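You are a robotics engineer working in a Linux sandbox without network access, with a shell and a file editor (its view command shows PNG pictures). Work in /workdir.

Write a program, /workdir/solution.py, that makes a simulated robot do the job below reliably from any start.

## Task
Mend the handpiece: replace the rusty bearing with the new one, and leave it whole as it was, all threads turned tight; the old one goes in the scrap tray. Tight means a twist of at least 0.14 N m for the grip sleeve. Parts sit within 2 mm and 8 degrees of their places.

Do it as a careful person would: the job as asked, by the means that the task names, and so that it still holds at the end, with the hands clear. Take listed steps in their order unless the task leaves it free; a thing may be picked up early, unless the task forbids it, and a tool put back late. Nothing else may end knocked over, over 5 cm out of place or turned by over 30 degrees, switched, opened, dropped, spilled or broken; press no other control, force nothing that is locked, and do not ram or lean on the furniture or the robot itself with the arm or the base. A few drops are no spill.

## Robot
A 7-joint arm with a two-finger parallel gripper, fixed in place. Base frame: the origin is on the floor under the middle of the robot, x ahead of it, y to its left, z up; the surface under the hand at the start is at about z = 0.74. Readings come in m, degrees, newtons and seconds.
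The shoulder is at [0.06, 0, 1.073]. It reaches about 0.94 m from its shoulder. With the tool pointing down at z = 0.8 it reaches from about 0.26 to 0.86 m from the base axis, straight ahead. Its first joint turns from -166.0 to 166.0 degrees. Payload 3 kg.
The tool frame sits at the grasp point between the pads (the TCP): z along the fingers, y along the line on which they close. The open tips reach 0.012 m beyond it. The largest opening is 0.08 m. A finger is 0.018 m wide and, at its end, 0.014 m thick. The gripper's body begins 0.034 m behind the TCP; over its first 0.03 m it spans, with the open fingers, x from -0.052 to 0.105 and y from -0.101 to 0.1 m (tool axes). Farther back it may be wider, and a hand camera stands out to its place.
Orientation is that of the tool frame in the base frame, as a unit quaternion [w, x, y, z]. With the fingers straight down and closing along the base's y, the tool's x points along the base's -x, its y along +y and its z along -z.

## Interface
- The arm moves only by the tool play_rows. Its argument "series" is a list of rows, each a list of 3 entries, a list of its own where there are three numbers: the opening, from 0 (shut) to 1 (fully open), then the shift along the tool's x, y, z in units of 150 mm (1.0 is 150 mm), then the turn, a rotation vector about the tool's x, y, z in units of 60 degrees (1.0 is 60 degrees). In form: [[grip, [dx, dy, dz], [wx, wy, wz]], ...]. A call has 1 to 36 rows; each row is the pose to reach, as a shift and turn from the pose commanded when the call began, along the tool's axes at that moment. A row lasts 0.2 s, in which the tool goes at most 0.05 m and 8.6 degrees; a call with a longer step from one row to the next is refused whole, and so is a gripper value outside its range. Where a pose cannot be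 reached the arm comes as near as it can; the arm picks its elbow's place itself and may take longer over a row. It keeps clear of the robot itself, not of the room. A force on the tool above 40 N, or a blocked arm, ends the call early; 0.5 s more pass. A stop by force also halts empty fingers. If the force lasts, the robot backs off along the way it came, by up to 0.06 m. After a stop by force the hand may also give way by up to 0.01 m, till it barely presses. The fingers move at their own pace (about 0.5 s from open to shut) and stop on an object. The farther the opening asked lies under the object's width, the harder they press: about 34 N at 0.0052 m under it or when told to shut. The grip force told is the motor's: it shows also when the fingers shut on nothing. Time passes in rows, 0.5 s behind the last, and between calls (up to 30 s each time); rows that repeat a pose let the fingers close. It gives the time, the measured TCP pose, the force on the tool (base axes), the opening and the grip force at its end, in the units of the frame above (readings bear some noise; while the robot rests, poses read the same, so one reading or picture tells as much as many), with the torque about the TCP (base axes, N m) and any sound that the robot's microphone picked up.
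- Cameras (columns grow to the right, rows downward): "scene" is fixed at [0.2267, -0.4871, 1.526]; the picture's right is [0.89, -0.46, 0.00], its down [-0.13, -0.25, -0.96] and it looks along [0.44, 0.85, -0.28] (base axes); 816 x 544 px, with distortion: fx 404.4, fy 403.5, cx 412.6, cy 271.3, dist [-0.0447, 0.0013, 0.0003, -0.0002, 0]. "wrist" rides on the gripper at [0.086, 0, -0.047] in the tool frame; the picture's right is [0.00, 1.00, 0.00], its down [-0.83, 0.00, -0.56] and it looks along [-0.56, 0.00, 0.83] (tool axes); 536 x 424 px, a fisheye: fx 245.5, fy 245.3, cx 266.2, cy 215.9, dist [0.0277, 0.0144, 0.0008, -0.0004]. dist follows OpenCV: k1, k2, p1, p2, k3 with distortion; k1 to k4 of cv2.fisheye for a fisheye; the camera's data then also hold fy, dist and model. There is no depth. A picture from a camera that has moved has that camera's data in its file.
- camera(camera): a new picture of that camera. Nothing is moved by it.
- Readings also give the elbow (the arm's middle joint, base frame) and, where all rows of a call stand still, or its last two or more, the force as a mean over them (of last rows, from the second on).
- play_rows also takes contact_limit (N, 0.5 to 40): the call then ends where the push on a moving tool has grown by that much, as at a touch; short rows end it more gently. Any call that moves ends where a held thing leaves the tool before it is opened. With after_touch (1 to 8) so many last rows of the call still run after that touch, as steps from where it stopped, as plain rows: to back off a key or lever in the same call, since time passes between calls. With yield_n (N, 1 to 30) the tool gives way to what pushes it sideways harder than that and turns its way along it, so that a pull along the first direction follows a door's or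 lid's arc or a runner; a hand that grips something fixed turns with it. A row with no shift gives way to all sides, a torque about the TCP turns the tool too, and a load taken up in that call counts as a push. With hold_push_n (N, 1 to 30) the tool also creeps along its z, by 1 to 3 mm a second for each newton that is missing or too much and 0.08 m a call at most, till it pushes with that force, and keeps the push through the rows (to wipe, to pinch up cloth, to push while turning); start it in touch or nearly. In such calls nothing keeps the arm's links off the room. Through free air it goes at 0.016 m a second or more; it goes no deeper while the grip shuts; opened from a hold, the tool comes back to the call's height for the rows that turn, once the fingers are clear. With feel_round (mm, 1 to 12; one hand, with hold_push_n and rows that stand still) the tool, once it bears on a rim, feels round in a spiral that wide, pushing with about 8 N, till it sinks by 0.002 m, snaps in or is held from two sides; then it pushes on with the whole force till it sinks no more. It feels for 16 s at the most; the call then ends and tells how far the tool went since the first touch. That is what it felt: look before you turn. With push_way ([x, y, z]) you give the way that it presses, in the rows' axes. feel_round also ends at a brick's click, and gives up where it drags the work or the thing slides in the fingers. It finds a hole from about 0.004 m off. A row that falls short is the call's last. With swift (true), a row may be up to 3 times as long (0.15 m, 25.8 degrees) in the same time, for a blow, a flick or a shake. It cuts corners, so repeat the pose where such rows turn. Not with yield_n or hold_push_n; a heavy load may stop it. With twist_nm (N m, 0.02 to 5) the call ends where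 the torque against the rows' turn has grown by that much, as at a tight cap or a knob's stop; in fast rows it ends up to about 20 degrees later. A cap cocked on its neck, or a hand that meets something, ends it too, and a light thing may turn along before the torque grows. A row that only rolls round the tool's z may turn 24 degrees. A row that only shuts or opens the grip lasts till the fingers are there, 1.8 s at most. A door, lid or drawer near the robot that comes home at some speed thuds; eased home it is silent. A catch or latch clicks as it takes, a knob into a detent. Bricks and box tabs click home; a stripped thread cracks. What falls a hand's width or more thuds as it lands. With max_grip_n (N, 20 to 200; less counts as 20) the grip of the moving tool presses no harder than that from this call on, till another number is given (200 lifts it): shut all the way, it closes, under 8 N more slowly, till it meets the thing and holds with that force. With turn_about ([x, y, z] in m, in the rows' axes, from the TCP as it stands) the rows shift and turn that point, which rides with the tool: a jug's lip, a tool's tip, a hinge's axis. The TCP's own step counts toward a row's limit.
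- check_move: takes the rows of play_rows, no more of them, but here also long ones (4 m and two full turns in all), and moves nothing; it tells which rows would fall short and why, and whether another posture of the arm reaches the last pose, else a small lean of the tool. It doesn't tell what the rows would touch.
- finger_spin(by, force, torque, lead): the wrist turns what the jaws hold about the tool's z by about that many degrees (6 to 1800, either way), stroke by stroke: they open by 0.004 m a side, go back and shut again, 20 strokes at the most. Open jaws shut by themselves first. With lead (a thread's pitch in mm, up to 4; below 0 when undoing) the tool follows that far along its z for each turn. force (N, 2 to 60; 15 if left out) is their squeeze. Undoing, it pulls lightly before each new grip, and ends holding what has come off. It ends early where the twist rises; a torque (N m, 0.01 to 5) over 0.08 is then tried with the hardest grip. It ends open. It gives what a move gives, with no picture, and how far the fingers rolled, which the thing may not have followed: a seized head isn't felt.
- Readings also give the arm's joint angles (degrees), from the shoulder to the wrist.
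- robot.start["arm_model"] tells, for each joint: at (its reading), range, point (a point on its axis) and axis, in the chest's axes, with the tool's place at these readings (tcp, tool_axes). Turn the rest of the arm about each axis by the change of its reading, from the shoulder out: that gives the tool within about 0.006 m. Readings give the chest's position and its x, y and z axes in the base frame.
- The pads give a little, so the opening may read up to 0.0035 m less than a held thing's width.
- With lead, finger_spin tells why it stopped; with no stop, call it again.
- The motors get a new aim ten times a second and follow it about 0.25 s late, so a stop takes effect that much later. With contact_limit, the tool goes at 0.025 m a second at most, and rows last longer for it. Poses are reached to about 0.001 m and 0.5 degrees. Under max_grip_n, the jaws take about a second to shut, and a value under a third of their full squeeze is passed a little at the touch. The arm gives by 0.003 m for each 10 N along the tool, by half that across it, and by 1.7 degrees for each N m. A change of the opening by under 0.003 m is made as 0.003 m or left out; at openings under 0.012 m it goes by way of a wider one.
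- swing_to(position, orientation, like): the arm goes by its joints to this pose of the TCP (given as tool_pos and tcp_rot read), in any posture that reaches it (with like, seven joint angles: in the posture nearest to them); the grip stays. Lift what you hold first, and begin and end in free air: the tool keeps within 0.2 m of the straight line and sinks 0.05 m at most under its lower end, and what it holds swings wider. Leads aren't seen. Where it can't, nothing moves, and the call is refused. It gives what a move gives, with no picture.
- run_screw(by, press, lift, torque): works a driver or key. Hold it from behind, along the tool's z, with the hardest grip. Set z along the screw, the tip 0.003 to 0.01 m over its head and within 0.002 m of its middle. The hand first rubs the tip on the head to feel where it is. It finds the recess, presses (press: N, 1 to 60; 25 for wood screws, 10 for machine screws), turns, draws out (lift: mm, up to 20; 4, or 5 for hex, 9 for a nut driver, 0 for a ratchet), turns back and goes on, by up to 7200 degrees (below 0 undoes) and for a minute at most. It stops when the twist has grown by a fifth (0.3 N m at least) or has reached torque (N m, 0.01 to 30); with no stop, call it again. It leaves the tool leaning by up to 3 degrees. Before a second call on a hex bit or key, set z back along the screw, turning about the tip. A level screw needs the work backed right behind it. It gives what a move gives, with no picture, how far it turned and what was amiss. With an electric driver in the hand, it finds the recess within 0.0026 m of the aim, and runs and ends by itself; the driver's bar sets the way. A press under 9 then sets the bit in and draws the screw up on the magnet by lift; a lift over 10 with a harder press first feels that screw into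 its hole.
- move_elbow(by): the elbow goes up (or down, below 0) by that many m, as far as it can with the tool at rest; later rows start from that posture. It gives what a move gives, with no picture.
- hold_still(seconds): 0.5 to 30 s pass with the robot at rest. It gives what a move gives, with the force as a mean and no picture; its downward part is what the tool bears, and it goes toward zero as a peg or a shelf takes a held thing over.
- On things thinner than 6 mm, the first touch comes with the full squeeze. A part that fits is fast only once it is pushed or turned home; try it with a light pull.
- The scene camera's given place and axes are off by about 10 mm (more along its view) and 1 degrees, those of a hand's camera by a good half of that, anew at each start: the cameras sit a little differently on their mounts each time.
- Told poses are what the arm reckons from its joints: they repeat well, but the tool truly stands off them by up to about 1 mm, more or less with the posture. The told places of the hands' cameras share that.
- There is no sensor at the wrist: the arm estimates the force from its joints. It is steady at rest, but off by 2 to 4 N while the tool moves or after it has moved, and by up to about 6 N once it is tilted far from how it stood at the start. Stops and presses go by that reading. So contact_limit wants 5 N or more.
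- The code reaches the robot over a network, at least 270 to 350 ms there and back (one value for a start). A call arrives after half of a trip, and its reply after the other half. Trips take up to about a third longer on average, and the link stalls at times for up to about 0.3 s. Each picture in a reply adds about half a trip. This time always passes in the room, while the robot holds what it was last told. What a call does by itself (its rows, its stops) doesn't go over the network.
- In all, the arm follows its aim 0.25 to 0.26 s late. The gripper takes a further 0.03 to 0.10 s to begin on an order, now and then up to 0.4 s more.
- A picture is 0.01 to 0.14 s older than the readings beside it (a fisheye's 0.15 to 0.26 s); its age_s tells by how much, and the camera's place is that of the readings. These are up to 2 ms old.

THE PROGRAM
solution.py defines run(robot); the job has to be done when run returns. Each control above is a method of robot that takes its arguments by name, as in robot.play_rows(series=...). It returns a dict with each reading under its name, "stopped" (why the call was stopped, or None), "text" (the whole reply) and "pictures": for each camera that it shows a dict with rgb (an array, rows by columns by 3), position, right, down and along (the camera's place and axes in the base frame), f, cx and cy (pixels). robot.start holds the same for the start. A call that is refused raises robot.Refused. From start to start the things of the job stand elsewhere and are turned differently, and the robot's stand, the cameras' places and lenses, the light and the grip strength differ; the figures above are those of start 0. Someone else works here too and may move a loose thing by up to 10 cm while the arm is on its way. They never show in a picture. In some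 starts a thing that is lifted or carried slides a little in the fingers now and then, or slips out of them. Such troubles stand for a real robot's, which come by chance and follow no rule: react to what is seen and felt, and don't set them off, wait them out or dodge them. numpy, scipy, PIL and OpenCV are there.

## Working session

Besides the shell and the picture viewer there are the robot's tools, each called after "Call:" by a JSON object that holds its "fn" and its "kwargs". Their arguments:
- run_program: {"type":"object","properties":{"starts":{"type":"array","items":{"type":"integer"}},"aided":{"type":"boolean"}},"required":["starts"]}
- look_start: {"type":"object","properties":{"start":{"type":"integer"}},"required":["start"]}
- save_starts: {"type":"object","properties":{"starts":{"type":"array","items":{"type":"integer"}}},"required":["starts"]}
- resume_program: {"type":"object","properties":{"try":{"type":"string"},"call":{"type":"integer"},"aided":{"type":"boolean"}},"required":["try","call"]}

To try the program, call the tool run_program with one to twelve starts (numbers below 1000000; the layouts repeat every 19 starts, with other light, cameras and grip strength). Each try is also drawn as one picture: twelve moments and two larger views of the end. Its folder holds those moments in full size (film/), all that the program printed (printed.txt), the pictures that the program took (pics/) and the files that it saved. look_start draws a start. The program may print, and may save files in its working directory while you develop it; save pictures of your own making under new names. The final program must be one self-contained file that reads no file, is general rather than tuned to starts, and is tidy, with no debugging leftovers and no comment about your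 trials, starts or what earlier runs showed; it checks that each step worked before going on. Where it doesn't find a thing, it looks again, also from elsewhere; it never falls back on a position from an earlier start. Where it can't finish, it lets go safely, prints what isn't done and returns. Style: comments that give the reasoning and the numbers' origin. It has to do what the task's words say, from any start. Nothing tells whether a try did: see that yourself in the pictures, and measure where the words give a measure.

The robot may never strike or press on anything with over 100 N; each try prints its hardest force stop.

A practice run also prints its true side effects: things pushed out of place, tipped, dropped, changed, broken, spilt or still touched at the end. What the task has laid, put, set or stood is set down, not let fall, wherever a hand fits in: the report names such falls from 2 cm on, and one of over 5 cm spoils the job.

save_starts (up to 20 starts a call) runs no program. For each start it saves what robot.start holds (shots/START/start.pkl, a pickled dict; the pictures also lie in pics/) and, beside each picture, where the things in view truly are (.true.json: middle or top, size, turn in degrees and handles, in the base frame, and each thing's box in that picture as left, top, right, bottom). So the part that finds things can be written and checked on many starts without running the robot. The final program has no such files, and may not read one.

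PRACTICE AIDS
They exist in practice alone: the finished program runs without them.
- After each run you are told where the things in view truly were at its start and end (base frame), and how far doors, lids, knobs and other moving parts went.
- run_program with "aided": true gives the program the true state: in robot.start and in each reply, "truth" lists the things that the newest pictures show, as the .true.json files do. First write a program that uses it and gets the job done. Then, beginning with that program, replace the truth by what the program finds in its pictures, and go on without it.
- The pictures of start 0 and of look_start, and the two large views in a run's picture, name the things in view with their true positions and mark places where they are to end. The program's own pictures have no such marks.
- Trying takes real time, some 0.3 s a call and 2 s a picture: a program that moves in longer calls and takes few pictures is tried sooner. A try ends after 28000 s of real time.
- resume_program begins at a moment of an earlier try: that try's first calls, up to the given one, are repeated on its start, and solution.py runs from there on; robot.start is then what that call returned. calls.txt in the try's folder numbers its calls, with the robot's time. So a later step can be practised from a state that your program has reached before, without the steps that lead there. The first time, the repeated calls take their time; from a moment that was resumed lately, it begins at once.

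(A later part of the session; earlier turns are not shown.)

```bash
cd /workdir; ls runs | tail -30; grep -n "" runs/062_start81/log.txt | cut -c1-210 | sed -n 1,260p
```

```text
055_start58
055_start59
055_start60
055_start61
055_start62
055_start63
055_start64
055_start65
055_start66
055_start67
055_start68
055_start69
056_start68
057_start68
058_start68
059_start70
059_start71
059_start72
059_start73
059_start74
059_start75
059_start76
059_start77
059_start78
059_start79
059_start80
059_start81
060_start81
061_start81
062_start81
1: 179.3 find/revisit/travel play [0.3588, 0.5705, 1.0395] y45 l0 F [1.6, -1.5, -0.6] T 0.07 w 0.0421 0.0 J3 17   
2: 180.5 find/revisit/travel play [0.3316, 0.5492, 1.0394] y45 l0 F [1.2, 0.6, -1.0] T -0.12 w 0.08 0.2 J3 18   
3:   pic 000_rescue-find-revisit 
4:     > track tray True [ 0.38    0.4006 33.7125] [ 0.381   0.3993 33.5836] 1.0
5: 183.5 find/revisit/travel play [0.3545, 0.568, 0.9692] y-261 l0 F [-0.1, -1.1, -0.8] T 0.02 w 0.08 0.0 J3 23   
6:   pic 001_rescue-find-revisit 
7: 187.9 find/revisit/travel play [0.3542, 0.5677, 0.9695] y-11 l0 F [0.5, -0.7, 1.5] T -0.05 w 0.08 0.1 J3 8   
8:   pic 002_rescue-find-revisit 
9: 190.8 find/revisit/travel play [0.4091, 0.4681, 0.9601] y34 l0 F [-0.5, -0.5, 0.0] T 0.04 w 0.08 0.1 J3 11   
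10:   pic 003_rescue-find-revisit 
11: 193.7 find/revisit/travel play [0.2624, 0.6195, 0.9594] y59 l0 F [2.3, -0.4, 0.4] T 0.01 w 0.08 0.0 J3 18   
12:   pic 004_rescue-find-revisit 
13: 196.1 find/revisit/travel play [0.3551, 0.5682, 0.945] y44 l0 F [2.2, -0.5, 1.4] T 0.0 w 0.08 0.2 J3 13   
14:   pic 005_rescue-find-revisit 
15: 198.6 find/revisit/travel play [0.3547, 0.5679, 1.04] y44 l0 F [0.0, 0.3, -0.5] T -0.05 w 0.08 0.1 J3 14   
16: 201.4 find/revisit/travel play [0.4991, 0.2787, 1.0403] y33 l0 F [-0.5, -1.2, 0.5] T 0.0 w 0.08 0.1 J3 2   
17:   pic 006_rescue-find-revisit 
18: 205.9 find/revisit/travel play [0.0375, 0.5195, 1.0393] y-268 l0 F [1.6, -1.9, -0.5] T 0.01 w 0.08 0.0 J3 31   
19:   pic 007_rescue-find-revisit 
20:     > track board True [2.46400e-01 6.83200e-01 3.14764e+02] [2.466000e-01 6.815000e-01 3.147956e+02] 0.91
21:     > fit_part ['grip sleeve'] (0.32, array([-0.0663,  0.624 ,  0.7531]), 'tilt', 96, 'az', -175)
22:     > fit_part ['grip sleeve'] (0.32, array([-0.066 ,  0.624 ,  0.7531]), 'tilt', 96, 'az', -176)
23:     > fit_part ['grip sleeve'] (0.21, array([0.2681, 0.6626, 0.7812]), 'tilt', 28, 'az', -86)
24: 217.6 _insp2/inspect/travel play [-0.0667, 0.6232, 0.9399] y42 l0 F [-0.7, 1.6, 1.2] T 0.01 w 0.08 0.0 J3 28   
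25: 223.1 find/_insp2/inspect play [-0.0664, 0.6239, 0.83] y42 l0 F [1.2, -0.6, 0.9] T 0.0 w 0.08 0.1 J3 22 12  
26:   pic 008_find-_insp2-inspect 
27: 225.7 _insp2/inspect/travel play [-0.0664, 0.6236, 0.94] y42 l0 F [1.6, -0.1, 0.3] T 0.05 w 0.08 0.1 J3 26   
28: 229.2 _insp2/inspect/travel play [-0.0666, 0.6234, 0.9396] y-228 l0 F [1.0, 0.0, -1.1] T -0.01 w 0.08 0.1 J3 41   
29: 234.6 find/_insp2/inspect play [-0.0666, 0.6237, 0.8302] y-229 l0 F [0.8, -1.4, 0.5] T -0.02 w 0.08 0.0 J3 34 12  
30:   pic 009_find-_insp2-inspect 
31: 237.2 _insp2/inspect/travel play [-0.0663, 0.6236, 0.9402] y-229 l0 F [0.4, 0.8, 1.3] T -0.07 w 0.08 0.1 J3 41   
32: 240.7 _insp2/inspect/travel play [-0.0658, 0.624, 0.9402] y-138 l0 F [0.7, 0.2, -0.9] T -0.09 w 0.08 0.0 J3 56   
33: 246.3 find/_insp2/inspect play [-0.0663, 0.6239, 0.83] y-138 l0 F [0.3, 0.9, 0.9] T -0.04 w 0.08 0.2 J3 47 12  
34:   pic 010_find-_insp2-inspect 
35:     > fit_part ['grip sleeve'] (0.4, array([-0.0657,  0.6252,  0.7538]), 'tilt', 96, 'az', 29)
36:     > fit_part ['grip sleeve'] (0.4, array([-0.0657,  0.6252,  0.7537]), 'tilt', 96, 'az', 29)
37:     > fit_part ['grip sleeve'] (0.4, array([-0.0657,  0.6252,  0.7539]), 'tilt', 96, 'az', 29)
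38: 253.6 rescue/seize/travel play [-0.0663, 0.6239, 0.94] y-138 l0 F [2.1, -0.2, -0.5] T 0.07 w 0.08 0.1 J3 55   
39: 258.0 rescue/seize/travel play [-0.0655, 0.6248, 0.9401] y83 l0 F [2.5, -0.5, 0.7] T -0.06 w 0.038 0.0 J3 32   
40: 260.4 rescue/seize/travel play [-0.0656, 0.6251, 0.9405] y29 l0 F [-1.4, 0.5, -0.1] T -0.08 w 0.038 0.0 J3 23   
41: 268.5 take/rescue/seize play [-0.0656, 0.6253, 0.7976] y29 l0 F [-1.1, -1.6, 1.3] T 0.03 w 0.038 0.0 J3 18 8  
42: 271.7 take/rescue/seize play [-0.0658, 0.6251, 0.7536] y29 l0 F [1.1, -0.4, 0.0] T 0.1 w 0.038 0.1 J3 16 8  
43: 273.1 seize/grip/try_grip play [-0.0657, 0.625, 0.7537] y29 l0 F [1.1, -0.6, 0.2] T 0.1 w 0.0258 41.1 J3 16   
44:     > stance grip sleeve [0.2187 0.4509 0.77  ] [ 10.43  -5.27 -55.  ]
45: 275.1 take/rescue/lay_aside play [-0.0655, 0.6248, 0.7836] y29 l0 F [1.5, -0.4, 0.2] T -0.1 w 0.0258 40.9 J3 18   
46: 277.5 rescue/lay_aside/travel play [-0.0655, 0.6252, 0.9401] y29 l0 F [-0.4, 0.4, 0.0] T -0.01 w 0.0258 41.7 J3 23   
47: 281.0 rescue/lay_aside/travel play [0.2191, 0.451, 0.9405] y-5 l0 F [1.2, -1.4, -0.9] T 0.04 w 0.0258 41.2 J3 12   
48: 283.4 take/rescue/lay_aside play [0.2194, 0.4512, 0.8102] y-5 l0 F [1.8, 0.8, 0.1] T 0.04 w 0.0258 40.7 J3 10   
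49: 288.6 take/rescue/lay_aside play [0.2196, 0.451, 0.7538] y-5 l0 F [0.6, -0.3, 1.8] T 0.0 w 0.0258 41.3 J3 6 6 row 22: touch; the commanded pose now lies on the row's line 
50: 289.9 take/rescue/lay_aside play [0.2195, 0.451, 0.7547] y-5 l0 F [2.3, 0.0, 0.4] T 0.02 w 0.0258 41.6 J3 6   
51: 291.2 rescue/lay_aside/release play [0.2196, 0.451, 0.7547] y-5 l0 F [2.3, 0.1, 0.6] T 0.02 w 0.0317 0.1 J3 6   
52: 293.1 take/rescue/lay_aside hold [0.2195, 0.451, 0.7547] y-5 l0 F [2.4, -0.1, 0.6] T 0.02 w 0.0317 0.0 J3 6   
53: 296.1 take/rescue/lay_aside play [0.2192, 0.4509, 0.8099] y-5 l0 F [0.8, 1.5, -0.7] T -0.01 w 0.0317 0.2 J3 10   
54: 298.4 _insp2/inspect/travel play [0.2196, 0.4515, 0.9396] y-5 l0 F [0.0, 1.6, -1.0] T -0.15 w 0.0317 0.1 J3 13   
55: 299.8 _insp2/inspect/travel play [0.2195, 0.4517, 0.9395] y11 l0 F [1.9, -0.2, -1.3] T -0.23 w 0.0798 0.0 J3 14   
56: 305.3 find/_insp2/inspect play [0.219, 0.4519, 0.8299] y11 l0 F [1.1, -0.8, -0.2] T 0.07 w 0.0798 0.0 J3 12 12  
57:   pic 011_find-_insp2-inspect 
58: 307.9 _insp2/inspect/travel play [0.2187, 0.4508, 0.9397] y11 l0 F [0.6, -1.5, -1.7] T 0.04 w 0.0798 0.1 J3 15   
59: 311.4 _insp2/inspect/travel play [0.2196, 0.4518, 0.9396] y-259 l0 F [0.0, -0.6, 0.6] T -0.04 w 0.0798 0.0 J3 16   
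60: 316.8 find/_insp2/inspect play [0.2194, 0.4511, 0.8302] y-259 l0 F [3.1, 0.3, -1.3] T -0.1 w 0.0798 0.1 J3 11 12  
61:   pic 012_find-_insp2-inspect 
62: 319.4 _insp2/inspect/travel play [0.2194, 0.4514, 0.9401] y-259 l0 F [1.5, 0.1, -0.1] T -0.14 w 0.0798 0.0 J3 14   
63: 322.8 _insp2/inspect/travel play [0.219, 0.4515, 0.94] y-169 l0 F [0.5, -0.8, -0.7] T -0.05 w 0.0798 0.1 J3 16   
64: 328.3 find/_insp2/inspect play [0.2186, 0.4502, 0.8296] y-169 l0 F [0.8, 1.6, -1.2] T 0.05 w 0.0798 0.0 J3 11 12  
65:   pic 013_find-_insp2-inspect 
66:     > fit_part ['grip sleeve'] (0.39, array([0.2199, 0.4505, 0.7531]), 'tilt', 96, 'az', -5)
67:     > fit_part ['grip sleeve'] (0.39, array([0.2199, 0.4505, 0.7532]), 'tilt', 96, 'az', -5)
68:     > fit_part ['grip sleeve'] (0.39, array([0.2197, 0.4506, 0.7531]), 'tilt', 97, 'az', -5)
69: 333.6 rescue/seize/travel play [0.2188, 0.451, 0.9401] y-169 l0 F [1.9, 1.3, 0.4] T -0.11 w 0.0798 0.0 J3 15   
70: 338.1 rescue/seize/travel play [0.2226, 0.451, 0.94] y50 l29 F [0.5, -2.9, -2.3] T -0.08 w 0.0377 0.0 J3 13   
71: 340.5 rescue/seize/travel play [0.2243, 0.4502, 0.9403] y-5 l40 F [1.4, -1.3, -3.9] T -0.12 w 0.0377 0.0 J3 10   
72: 348.6 take/rescue/seize play [0.224, 0.4501, 0.7996] y-5 l40 F [2.2, 1.4, -3.0] T 0.19 w 0.0377 0.2 J3 8 8  
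73: 351.9 take/rescue/seize play [0.2237, 0.4501, 0.7562] y-5 l40 F [3.0, 0.8, -2.7] T 0.07 w 0.0377 0.1 J3 8 8  
74: 353.3 seize/grip/try_grip play [0.2236, 0.45, 0.756] y-5 l40 F [2.9, 0.7, -2.7] T 0.07 w 0.0258 41.2 J3 8   
75: 355.1 bring/take/rescue play [0.2234, 0.4499, 0.7863] y-5 l40 F [3.3, 0.0, -2.8] T -0.04 w 0.0258 41.0 J3 8   
76: 357.6 take/rescue/travel play [0.2242, 0.4502, 0.9399] y-5 l40 F [1.2, -0.1, -3.1] T -0.09 w 0.0258 40.4 J3 9   
77: 364.1 take/rescue/travel play [0.2748, 0.6034, 0.9392] y70 l56 F [1.6, 1.1, -3.7] T -0.02 w 0.0258 40.9 J3 67   
78: 365.4 bring/park/look_from_above play [0.2741, 0.6035, 0.94] y70 l56 F [1.4, 0.0, -5.1] T 0.08 w 0.0258 40.8 J3 68   
79:   pic 014_bring-park-look_from_above [('grip s', [0.276, 0.606, 0.936], 0)]
80:     > stance grip sleeve [0.2283 0.6999 0.7815] [30.12 44.73 56.  ]
81: 367.9 park/approach/travel play [0.2279, 0.7, 0.9399] y45 l56 F [-1.9, 1.4, -2.6] T -0.29 w 0.0258 40.7 J3 66   
82:   pic 015_bring-park-approach [('grip s', [0.231, 0.702, 0.936], 0)]
83:     > track board False [2.466000e-01 6.815000e-01 3.147956e+02] [2.466000e-01 6.815000e-01 3.147956e+02] 0.0
84:     > identify ['board'] None
85: 370.8 hunt/lookouts/travel play [0.2288, 0.7005, 1.0198] y45 l56 F [0.6, 1.6, -1.4] T -0.09 w 0.0258 41.1 J3 73   
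86: 373.3 hunt/lookouts/travel play [0.3371, 0.5498, 1.0201] y45 l56 F [1.9, 1.3, 0.8] T 0.04 w 0.0258 40.7 J3 86   
87:   pic 016_approach-hunt-lookouts [('grip s', [0.34, 0.552, 1.016], 0)]
88:     > identify ['board'] None
89: 376.6 hunt/lookouts/travel play [0.4359, 0.4219, 1.0202] y25 l56 F [0.1, 1.7, -1.6] T -0.28 w 0.0258 41.1 J3 97   
90:   pic 017_approach-hunt-lookouts [('grip s', [0.44, 0.423, 1.016], 0)]
91:     > identify ['board'] None
92: 380.7 hunt/lookouts/travel play [0.2107, 0.6499, 1.0197] y65 l56 F [0.6, 2.0, -2.4] T -0.11 w 0.0258 40.8 J3 78   
93:   pic 018_approach-hunt-lookouts [('grip s', [0.213, 0.653, 1.016], 0)]
94:     > identify ['board'] None
95: 384.4 hunt/lookouts/travel play [0.2168, 0.4302, 1.02] y45 l56 F [-1.1, 0.3, -0.9] T -0.16 w 0.0258 40.6 J3 118   
96:   pic 019_approach-hunt-lookouts [('grip s', [0.22, 0.433, 1.016], 0)]
97:     > identify ['board'] [  0.2468   0.6844 134.9502]
98:     > stance grip sleeve [0.2284 0.7028 0.7815] [30.12 44.73 56.  ]
99: 388.6 park/approach/travel play [0.2281, 0.7026, 0.9395] y45 l56 F [-1.0, 1.3, -2.0] T -0.11 w 0.0258 41.5 J3 68   
100:   pic 020_bring-park-approach [('grip s', [0.232, 0.705, 0.936], 0)]
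101:     > track board False [2.468000e-01 6.844000e-01 3.149502e+02] [2.468000e-01 6.844000e-01 3.149502e+02] 0.0
102:     > identify ['board'] None
103: 391.4 hunt/lookouts/travel play [0.2283, 0.7028, 1.0199] y45 l56 F [-0.5, 2.5, -0.2] T -0.14 w 0.0258 41.3 J3 75   
104: 393.8 hunt/lookouts/travel play [0.3374, 0.5494, 1.0199] y45 l56 F [-0.4, 0.0, -1.9] T -0.14 w 0.0258 40.8 J3 87   
105:   pic 021_approach-hunt-lookouts [('grip s', [0.34, 0.552, 1.016], 0)]
106:     > identify ['board'] None
107: 397.1 hunt/lookouts/travel play [0.4358, 0.4217, 1.0201] y25 l56 F [-0.4, 0.2, 2.1] T -0.06 w 0.0258 41.1 J3 97   
108:   pic 022_approach-hunt-lookouts [('grip s', [0.439, 0.423, 1.016], 0)]
109:     > identify ['board'] None
110: 401.3 hunt/lookouts/travel play [0.2105, 0.6498, 1.0197] y65 l56 F [0.5, 1.2, -2.6] T -0.04 w 0.0258 40.8 J3 80   
111:   pic 023_approach-hunt-lookouts [('grip s', [0.213, 0.653, 1.016], 0)]
112:     > identify ['board'] None
113: 404.9 hunt/lookouts/travel play [0.2161, 0.4304, 1.0206] y45 l56 F [-0.6, 0.5, 1.5] T -0.09 w 0.0258 41.0 J3 116   
114:   pic 024_approach-hunt-lookouts [('grip s', [0.219, 0.433, 1.017], 0)]
115:     > identify ['board'] [  0.2469   0.6838 134.8972]
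116:     > stance grip sleeve [0.2285 0.7022 0.7815] [30.12 44.73 56.  ]
117: 409.1 park/approach/travel play [0.2284, 0.7019, 0.9396] y45 l56 F [-1.3, 0.4, -2.5] T -0.29 w 0.0255 41.3 J3 68   
118:   pic 025_bring-park-approach [('grip s', [0.232, 0.705, 0.936], 0)]
119:     > track board False [2.469000e-01 6.838000e-01 3.148972e+02] [2.469000e-01 6.838000e-01 3.148972e+02] 0.0
120:     > identify ['board'] None
121: 411.9 hunt/lookouts/travel play [0.229, 0.7024, 1.0201] y45 l56 F [0.1, 0.9, 0.0] T -0.08 w 0.0255 41.1 J3 75   
122: 414.3 hunt/lookouts/travel play [0.3374, 0.5493, 1.02] y45 l56 F [0.0, 0.8, -1.9] T -0.09 w 0.0255 41.2 J3 88   
123:   pic 026_approach-hunt-lookouts [('grip s', [0.341, 0.552, 1.016], 0)]
124:     > identify ['board'] None
125: 417.6 hunt/lookouts/travel play [0.4358, 0.4221, 1.0203] y25 l56 F [-1.4, -2.2, 0.5] T 0.05 w 0.0253 41.0 J3 97   
126:   pic 027_approach-hunt-lookouts [('grip s', [0.441, 0.424, 1.017], 0)]
127:     > identify ['board'] None
128: 421.7 hunt/lookouts/travel play [0.2104, 0.6499, 1.0202] y64 l56 F [-0.2, 2.0, -0.8] T -0.22 w 0.0253 40.9 J3 80   
129:   pic 028_approach-hunt-lookouts [('grip s', [0.213, 0.654, 1.016], 0)]
130:     > identify ['board'] None
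131: 425.4 hunt/lookouts/travel play [0.2167, 0.4301, 1.0203] y44 l56 F [-0.9, 0.7, -1.7] T -0.12 w 0.0253 41.0 J3 116   
132:   pic 029_approach-hunt-lookouts [('grip s', [0.221, 0.434, 1.016], 0)]
133:     > identify ['board'] [  0.2466   0.6845 134.8403]
134:     > stance grip sleeve [0.2283 0.703  0.7815] [30.12 44.73 56.  ]
135: 429.5 park/approach/travel play [0.2285, 0.7026, 0.9392] y44 l56 F [-0.3, 2.7, -0.6] T -0.26 w 0.0253 41.0 J3 68   
136:   pic 030_bring-park-approach [('grip s', [0.233, 0.706, 0.935], 0)]
137:     > track board False [2.466000e-01 6.845000e-01 3.148403e+02] [2.466000e-01 6.845000e-01 3.148403e+02] 0.0
138:     > identify ['board'] None
139: 432.3 hunt/lookouts/travel play [0.2284, 0.7038, 1.0201] y44 l56 F [-0.1, -0.4, -1.7] T -0.08 w 0.0253 40.5 J3 75   
140: 434.8 hunt/lookouts/travel play [0.3376, 0.5496, 1.0199] y44 l56 F [1.7, 1.7, -1.7] T -0.01 w 0.0253 41.4 J3 87   
141:   pic 031_approach-hunt-lookouts [('grip s', [0.342, 0.553, 1.016], 0)]
142:     > identify ['board'] None
143: 437.9 hunt/lookouts/travel play [0.4354, 0.4221, 1.0205] y25 l56 F [-2.3, 2.3, -0.5] T -0.32 w 0.0253 41.4 J3 97   
144:   pic 032_approach-hunt-lookouts [('grip s', [0.44, 0.424, 1.017], 0)]
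145:     > identify ['board'] None
146: 442.1 hunt/lookouts/travel play [0.2106, 0.65, 1.0193] y65 l56 F [1.7, 1.5, -2.9] T 0.07 w 0.0253 40.8 J3 80   
147:   pic 033_approach-hunt-lookouts [('grip s', [0.214, 0.654, 1.016], 0)]
148:     > identify ['board'] None
149: 445.6 hunt/lookouts/travel play [0.2166, 0.4306, 1.0207] y45 l56 F [0.0, 1.8, -0.8] T -0.17 w 0.0253 41.6 J3 116   
150:   pic 034_approach-hunt-lookouts [('grip s', [0.221, 0.434, 1.017], 0)]
151:     > identify ['board'] [  0.2468   0.684  134.9236]
152:     > stance grip sleeve [0.2284 0.7024 0.7815] [30.12 44.73 56.  ]
153: 449.8 park/approach/travel play [0.2283, 0.7022, 0.9394] y45 l56 F [-0.9, 0.7, -2.6] T -0.09 w 0.0253 40.3 J3 68   
154:   pic 035_bring-park-approach [('grip s', [0.233, 0.706, 0.935], 0)]
155:     > track board False [2.468000e-01 6.840000e-01 3.149236e+02] [2.468000e-01 6.840000e-01 3.149236e+02] 0.0
156:     > identify ['board'] None
157: 452.5 hunt/lookouts/travel play [0.2285, 0.7025, 1.0196] y45 l56 F [-1.7, 1.4, -1.3] T -0.2 w 0.0253 41.1 J3 75   
158: 454.9 hunt/lookouts/travel play [0.3379, 0.5496, 1.02] y45 l56 F [-1.7, 0.9, -2.2] T -0.17 w 0.0253 40.6 J3 87   
159:   pic 036_approach-hunt-lookouts [('grip s', [0.342, 0.553, 1.016], 0)]
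160:     > identify ['board'] None
161: 458.1 hunt/lookouts/travel play [0.4349, 0.4219, 1.0205] y25 l56 F [-1.5, 1.2, 0.7] T -0.12 w 0.0253 41.3 J3 97   
162:   pic 037_approach-hunt-lookouts [('grip s', [0.44, 0.424, 1.016], 0)]
163:     > identify ['board'] None
164: 462.3 hunt/lookouts/travel play [0.2105, 0.65, 1.0198] y65 l56 F [0.7, 1.5, -2.6] T -0.09 w 0.0253 41.0 J3 80   
165:   pic 038_approach-hunt-lookouts [('grip s', [0.213, 0.654, 1.016], 0)]
166:     > identify ['board'] None
167: 465.9 hunt/lookouts/travel play [0.2166, 0.4302, 1.0203] y45 l56 F [-0.8, 2.2, -0.9] T -0.27 w 0.0253 40.9 J3 116   
168:   pic 039_approach-hunt-lookouts [('grip s', [0.22, 0.434, 1.016], 0)]
169:     > identify ['board'] [  0.2469   0.6843 135.021 ]
170:     > stance grip sleeve [0.2285 0.7027 0.7815] [30.12 44.73 56.  ]
171: 470.0 park/approach/travel play [0.2281, 0.7025, 0.9395] y45 l56 F [1.3, 1.2, 0.9] T -0.03 w 0.0253 40.7 J3 68   
172:   pic 040_bring-park-approach [('grip s', [0.232, 0.706, 0.935], 0)]
173:     > track board False [2.46900e-01 6.84300e-01 3.15021e+02] [2.46900e-01 6.84300e-01 3.15021e+02] 0.0
174:     > identify ['board'] None
175: 472.8 hunt/lookouts/travel play [0.2289, 0.7026, 1.0198] y45 l56 F [1.3, 1.4, -1.6] T -0.11 w 0.0253 41.1 J3 75   
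176: 475.3 hunt/lookouts/travel play [0.3371, 0.55, 1.0199] y45 l56 F [-0.6, 1.8, -1.9] T -0.15 w 0.0253 40.6 J3 87   
177:   pic 041_approach-hunt-lookouts [('grip s', [0.341, 0.554, 1.016], 0)]
178:     > identify ['board'] None
179: 478.5 hunt/lookouts/travel play [0.4358, 0.4219, 1.0201] y25 l56 F [-0.2, 0.7, -0.7] T -0.01 w 0.0253 40.1 J3 97   
180:   pic 042_approach-hunt-lookouts [('grip s', [0.441, 0.424, 1.016], 0)]
181:     > identify ['board'] None
182: 482.6 hunt/lookouts/travel play [0.2104, 0.65, 1.0202] y65 l56 F [2.7, 2.1, -2.2] T 0.05 w 0.0253 41.1 J3 80   
183:   pic 043_approach-hunt-lookouts [('grip s', [0.213, 0.654, 1.016], 0)]
184:     > identify ['board'] None
185: 486.1 hunt/lookouts/travel play [0.2162, 0.4308, 1.0201] y45 l56 F [1.5, 1.7, 0.2] T -0.03 w 0.0253 40.9 J3 116   
186:   pic 044_approach-hunt-lookouts [('grip s', [0.22, 0.434, 1.016], 0)]
187:     > identify ['board'] [  0.2466   0.6843 134.9098]
188: 488.3 bring/park/look_from_above play [0.2161, 0.4311, 1.0203] y45 l56 F [1.5, 1.7, 0.2] T -0.03 w 0.0253 40.9 J3 116   
189:   pic 045_bring-park-look_from_above [('grip s', [0.22, 0.434, 1.017], 0)]
190:     > stance grip sleeve [0.2283 0.7028 0.7815] [30.12 44.73 56.  ]
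191: 492.0 park/approach/travel play [0.2282, 0.7023, 0.9393] y45 l56 F [-0.4, 0.2, -2.5] T -0.09 w 0.0253 40.9 J3 68   
192:   pic 046_bring-park-approach [('grip s', [0.233, 0.705, 0.936], 0)]
193:     > track board False [2.466000e-01 6.843000e-01 3.149098e+02] [2.466000e-01 6.843000e-01 3.149098e+02] 0.0
194:     > identify ['board'] None
195: 494.8 hunt/lookouts/travel play [0.2284, 0.7027, 1.0198] y45 l56 F [-0.5, 2.8, -1.8] T -0.25 w 0.0253 40.9 J3 75   
196: 497.3 hunt/lookouts/travel play [0.3377, 0.5495, 1.0202] y45 l56 F [0.4, 1.6, -2.1] T -0.03 w 0.0253 40.7 J3 87   
197:   pic 047_approach-hunt-lookouts [('grip s', [0.342, 0.553, 1.016], 0)]
198:     > identify ['board'] None
199: 500.5 hunt/lookouts/travel play [0.4359, 0.4218, 1.0205] y25 l56 F [-1.6, 0.9, 0.9] T -0.23 w 0.0253 40.8 J3 97   
200:   pic 048_approach-hunt-lookouts [('grip s', [0.441, 0.424, 1.017], 0)]
201:     > identify ['board'] None
202: 504.7 hunt/lookouts/travel play [0.2102, 0.6492, 1.0194] y65 l56 F [1.2, 3.5, -2.2] T -0.13 w 0.0253 40.4 J3 80   
203:   pic 049_approach-hunt-lookouts [('grip s', [0.213, 0.654, 1.016], 0)]
204:     > identify ['board'] None
205: 508.4 hunt/lookouts/travel play [0.217, 0.4301, 1.0204] y45 l56 F [-0.5, 0.2, -1.8] T 0.02 w 0.0253 41.6 J3 116   
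206:   pic 050_approach-hunt-lookouts [('grip s', [0.221, 0.434, 1.017], 0)]
207:     > identify ['board'] [  0.2467   0.6845 134.8569]
208:     > stance grip sleeve [0.2284 0.7029 0.7815] [30.12 44.73 56.  ]
209: 512.5 park/approach/travel play [0.2284, 0.7029, 0.9397] y45 l56 F [0.2, 1.6, -1.6] T 0.0 w 0.0253 41.4 J3 68   
210:   pic 051_bring-park-approach [('grip s', [0.233, 0.706, 0.936], 0)]
211:     > track board False [2.467000e-01 6.845000e-01 3.148569e+02] [2.467000e-01 6.845000e-01 3.148569e+02] 0.0
212:     > identify ['board'] None
213: 515.4 hunt/lookouts/travel play [0.2286, 0.703, 1.0197] y45 l56 F [0.8, 1.8, -1.9] T -0.1 w 0.0253 41.3 J3 75   
214: 517.8 hunt/lookouts/travel play [0.3375, 0.5499, 1.0205] y45 l56 F [0.1, 1.8, -0.5] T -0.02 w 0.0253 41.1 J3 87   
215:   pic 052_approach-hunt-lookouts [('grip s', [0.341, 0.553, 1.017], 0)]
216:     > identify ['board'] None
217: 521.2 hunt/lookouts/travel play [0.4357, 0.422, 1.0207] y25 l56 F [-0.3, 0.5, -1.2] T -0.16 w 0.0253 41.1 J3 97   
218:   pic 053_approach-hunt-lookouts [('grip s', [0.441, 0.424, 1.017], 0)]
219:     > identify ['board'] None
220: 525.4 hunt/lookouts/travel play [0.2108, 0.6497, 1.0189] y65 l56 F [0.8, 0.3, -4.0] T 0.03 w 0.0253 40.9 J3 80   
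221:   pic 054_approach-hunt-lookouts [('grip s', [0.213, 0.654, 1.016], 0)]
222:     > identify ['board'] None
223: 529.0 hunt/lookouts/travel play [0.2167, 0.4295, 1.0203] y45 l56 F [0.6, 0.8, -1.0] T 0.02 w 0.0253 41.4 J3 116   
224:   pic 055_approach-hunt-lookouts [('grip s', [0.22, 0.433, 1.016], 0)]
225:     > identify ['board'] [  0.2465   0.6844 134.9716]
226:     > stance grip sleeve [0.2281 0.7028 0.7815] [30.12 44.73 56.  ]
227: 533.2 park/approach/travel play [0.2282, 0.7029, 0.9399] y45 l56 F [0.8, 2.2, -0.9] T -0.05 w 0.0253 40.7 J3 68   
228:   pic 056_bring-park-approach [('grip s', [0.232, 0.706, 0.936], 0)]
229:     > track board False [2.465000e-01 6.844000e-01 3.149716e+02] [2.465000e-01 6.844000e-01 3.149716e+02] 0.0
230:     > identify ['board'] None
231: 536.2 hunt/lookouts/travel play [0.2283, 0.7032, 1.0194] y45 l56 F [-0.9, 2.1, -0.4] T -0.19 w 0.0253 41.0 J3 75   
232: 538.6 hunt/lookouts/travel play [0.3375, 0.5496, 1.0202] y45 l56 F [-1.1, 1.7, -0.1] T -0.2 w 0.0253 40.2 J3 87   
233:   pic 057_approach-hunt-lookouts [('grip s', [0.342, 0.553, 1.016], 0)]
234:     > identify ['board'] None
235: 541.9 hunt/lookouts/travel play [0.4358, 0.4216, 1.0207] y25 l56 F [-2.1, -0.5, 1.2] T -0.11 w 0.0253 41.3 J3 97   
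236:   pic 058_approach-hunt-lookouts [('grip s', [0.441, 0.423, 1.017], 0)]
237:     > identify ['board'] None
238: 546.0 hunt/lookouts/travel play [0.2105, 0.6498, 1.02] y65 l56 F [1.0, 1.3, -0.4] T 0.11 w 0.0253 41.4 J3 80   
239:   pic 059_approach-hunt-lookouts [('grip s', [0.214, 0.654, 1.016], 0)]
240:     > identify ['board'] None
241: 549.7 hunt/lookouts/travel play [0.2165, 0.4305, 1.0208] y45 l56 F [0.5, -0.5, -1.8] T 0.0 w 0.0253 40.9 J3 117   
242:   pic 060_approach-hunt-lookouts [('grip s', [0.221, 0.434, 1.017], 0)]
243:     > identify ['board'] [  0.2463   0.6841 134.7847]
244:     > stance grip sleeve [0.228  0.7026 0.7815] [30.12 44.73 56.  ]
245: 554.0 park/approach/travel play [0.2276, 0.7028, 0.9395] y45 l56 F [0.6, 2.5, -0.3] T 0.0 w 0.0253 40.8 J3 68   
246:   pic 061_bring-park-approach [('grip s', [0.232, 0.706, 0.936], 0)]
247:     > track board False [2.463000e-01 6.841000e-01 3.147847e+02] [2.463000e-01 6.841000e-01 3.147847e+02] 0.0
248:     > identify ['board'] None
249: 556.8 hunt/lookouts/travel play [0.2283, 0.7028, 1.0193] y45 l56 F [0.1, 0.2, -4.0] T -0.02 w 0.0253 40.7 J3 75   
250: 559.3 hunt/lookouts/travel play [0.3372, 0.5502, 1.02] y45 l56 F [0.0, 1.7, -0.8] T -0.04 w 0.0253 40.8 J3 87   
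251:   pic 062_approach-hunt-lookouts [('grip s', [0.341, 0.553, 1.016], 0)]
252:     > identify ['board'] None
253: 562.6 hunt/lookouts/travel play [0.4359, 0.4216, 1.0207] y25 l56 F [-2.0, -0.2, 1.7] T -0.03 w 0.0253 40.8 J3 97   
254:   pic 063_approach-hunt-lookouts [('grip s', [0.441, 0.423, 1.017], 0)]
255:     > identify ['board'] None
256: 566.7 hunt/lookouts/travel play [0.2107, 0.6497, 1.0192] y65 l56 F [-0.1, 0.2, -3.3] T -0.06 w 0.0253 41.0 J3 80   
257:   pic 064_approach-hunt-lookouts [('grip s', [0.214, 0.654, 1.015], 0)]
258:     > identify ['board'] None
259: 570.4 hunt/lookouts/travel play [0.2168, 0.4298, 1.0206] y45 l56 F [-0.6, 0.5, -2.0] T -0.04 w 0.0253 41.2 J3 116   
260:   pic 065_approach-hunt-lookouts [('grip s', [0.221, 0.433, 1.017], 0)]
```

```bash
cd /workdir; cat runs/062_start81/printed.txt | head -60; ls runs/062_start81 | head -80
```

```text
  truth [([-0.065, 0.626, 0.753], 96)]
  truth [([0.221, 0.451, 0.753], 96)]
now hand
take off the grip sleeve
grip sleeve: the board could not be measured
grip sleeve: the board could not be measured
grip sleeve: the board could not be measured
grip sleeve: the grip sleeve slipped out of the fingers
  truth [([0.076, 0.757, 0.753], 96)]
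scrap the rusty bearing
rusty bearing: the rusty bearing slipped out of the fingers
  truth [([0.37, 0.478, 0.743], 0)]
fit the new bearing
put on the grip sleeve
  truth [([0.219, 0.452, 0.753], 96)]
grip sleeve: the grip sleeve slipped out of the fingers
  truth [([0.088, 0.401, 0.753], 96)]
  truth []
grip sleeve: it would not go into its place
grip sleeve: it would not go into its place
grip sleeve: it would not go into its place
grip sleeve: it would not go into its place
grip sleeve: it would not go into its place
grip sleeve: it would not go into its place
grip sleeve: it would not go into its place
grip sleeve: it would not go into its place
grip sleeve: it would not go into its place
grip sleeve: it would not go into its place
grip sleeve: it would not go into its place
grip sleeve: it would not go into its place
grip sleeve: it would not go into its place
grip sleeve: it would not go into its place
grip sleeve: it would not go into its place
grip sleeve: it would not go into its place
grip sleeve: it would not go into its place
grip sleeve: it would not go into its place
grip sleeve: it would not go into its place
grip sleeve: the arm fell short of a pose
grip sleeve: it would not go into its place
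grip sleeve: it would not go into its place
grip sleeve: it would not go into its place
grip sleeve: it would not go into its place
Traceback (most recent call last):
  File "solution.py", line 1656, in run
    try: _plain_run(r)
         ~~~~~~~~~~^^^
  File "solution.py", line 1676, in _plain_run
    for name,step in j.steps()[2:]: print(name); step()
                                                 ~~~~^^
  File "solution.py", line 1570, in <lambda>
    ("put on the grip sleeve", lambda: self.bring(SLEEVE, ("home",))),
                                       ~~~~~~~~~~^^^^^^^^^^^^^^^^^^^
  File "solution.py", line 1308, in bring
    raise Setback(f"the {part.name} could not be moved")
<run_path>.Setback: the grip sleeve could not be moved

000_rescue-find-revisit.pkl
001_rescue-find-revisit.pkl
002_rescue-find-revisit.pkl
003_rescue-find-revisit.pkl
004_rescue-find-revisit.pkl
005_rescue-find-revisit.pkl
006_rescue-find-revisit.pkl
007_rescue-find-revisit.pkl
008_find-_insp2-inspect.pkl
009_find-_insp2-inspect.pkl
010_find-_insp2-inspect.pkl
011_find-_insp2-inspect.pkl
012_find-_insp2-inspect.pkl
013_find-_insp2-inspect.pkl
014_bring-park-look_from_above.pkl
015_bring-park-approach.pkl
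016_approach-hunt-lookouts.pkl
017_approach-hunt-lookouts.pkl
018_approach-hunt-lookouts.pkl
019_approach-hunt-lookouts.pkl
020_bring-park-approach.pkl
021_approach-hunt-lookouts.pkl
022_approach-hunt-lookouts.pkl
023_approach-hunt-lookouts.pkl
024_approach-hunt-lookouts.pkl
025_bring-park-approach.pkl
026_approach-hunt-lookouts.pkl
027_approach-hunt-lookouts.pkl
028_approach-hunt-lookouts.pkl
029_approach-hunt-lookouts.pkl
030_bring-park-approach.pkl
031_approach-hunt-lookouts.pkl
032_approach-hunt-lookouts.pkl
033_approach-hunt-lookouts.pkl
034_approach-hunt-lookouts.pkl
035_bring-park-approach.pkl
036_approach-hunt-lookouts.pkl
037_approach-hunt-lookouts.pkl
038_approach-hunt-lookouts.pkl
039_approach-hunt-lookouts.pkl
040_bring-park-approach.pkl
041_approach-hunt-lookouts.pkl
042_approach-hunt-lookouts.pkl
043_approach-hunt-lookouts.pkl
044_approach-hunt-lookouts.pkl
045_bring-park-look_from_above.pkl
046_bring-park-approach.pkl
047_approach-hunt-lookouts.pkl
048_approach-hunt-lookouts.pkl
049_approach-hunt-lookouts.pkl
050_approach-hunt-lookouts.pkl
051_bring-park-approach.pkl
052_approach-hunt-lookouts.pkl
053_approach-hunt-lookouts.pkl
054_approach-hunt-lookouts.pkl
055_approach-hunt-lookouts.pkl
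056_bring-park-approach.pkl
057_approach-hunt-lookouts.pkl
058_approach-hunt-lookouts.pkl
059_approach-hunt-lookouts.pkl
060_approach-hunt-lookouts.pkl
061_bring-park-approach.pkl
062_approach-hunt-lookouts.pkl
063_approach-hunt-lookouts.pkl
064_approach-hunt-lookouts.pkl
065_approach-hunt-lookouts.pkl
066_bring-park-approach.pkl
067_approach-hunt-lookouts.pkl
068_approach-hunt-lookouts.pkl
069_approach-hunt-lookouts.pkl
070_approach-hunt-lookouts.pkl
071_bring-park-approach.pkl
072_approach-hunt-lookouts.pkl
073_approach-hunt-lookouts.pkl
074_approach-hunt-lookouts.pkl
075_approach-hunt-lookouts.pkl
076_bring-park-look_from_above.pkl
077_bring-park-approach.pkl
078_approach-hunt-lookouts.pkl
079_approach-hunt-lookouts.pkl
```

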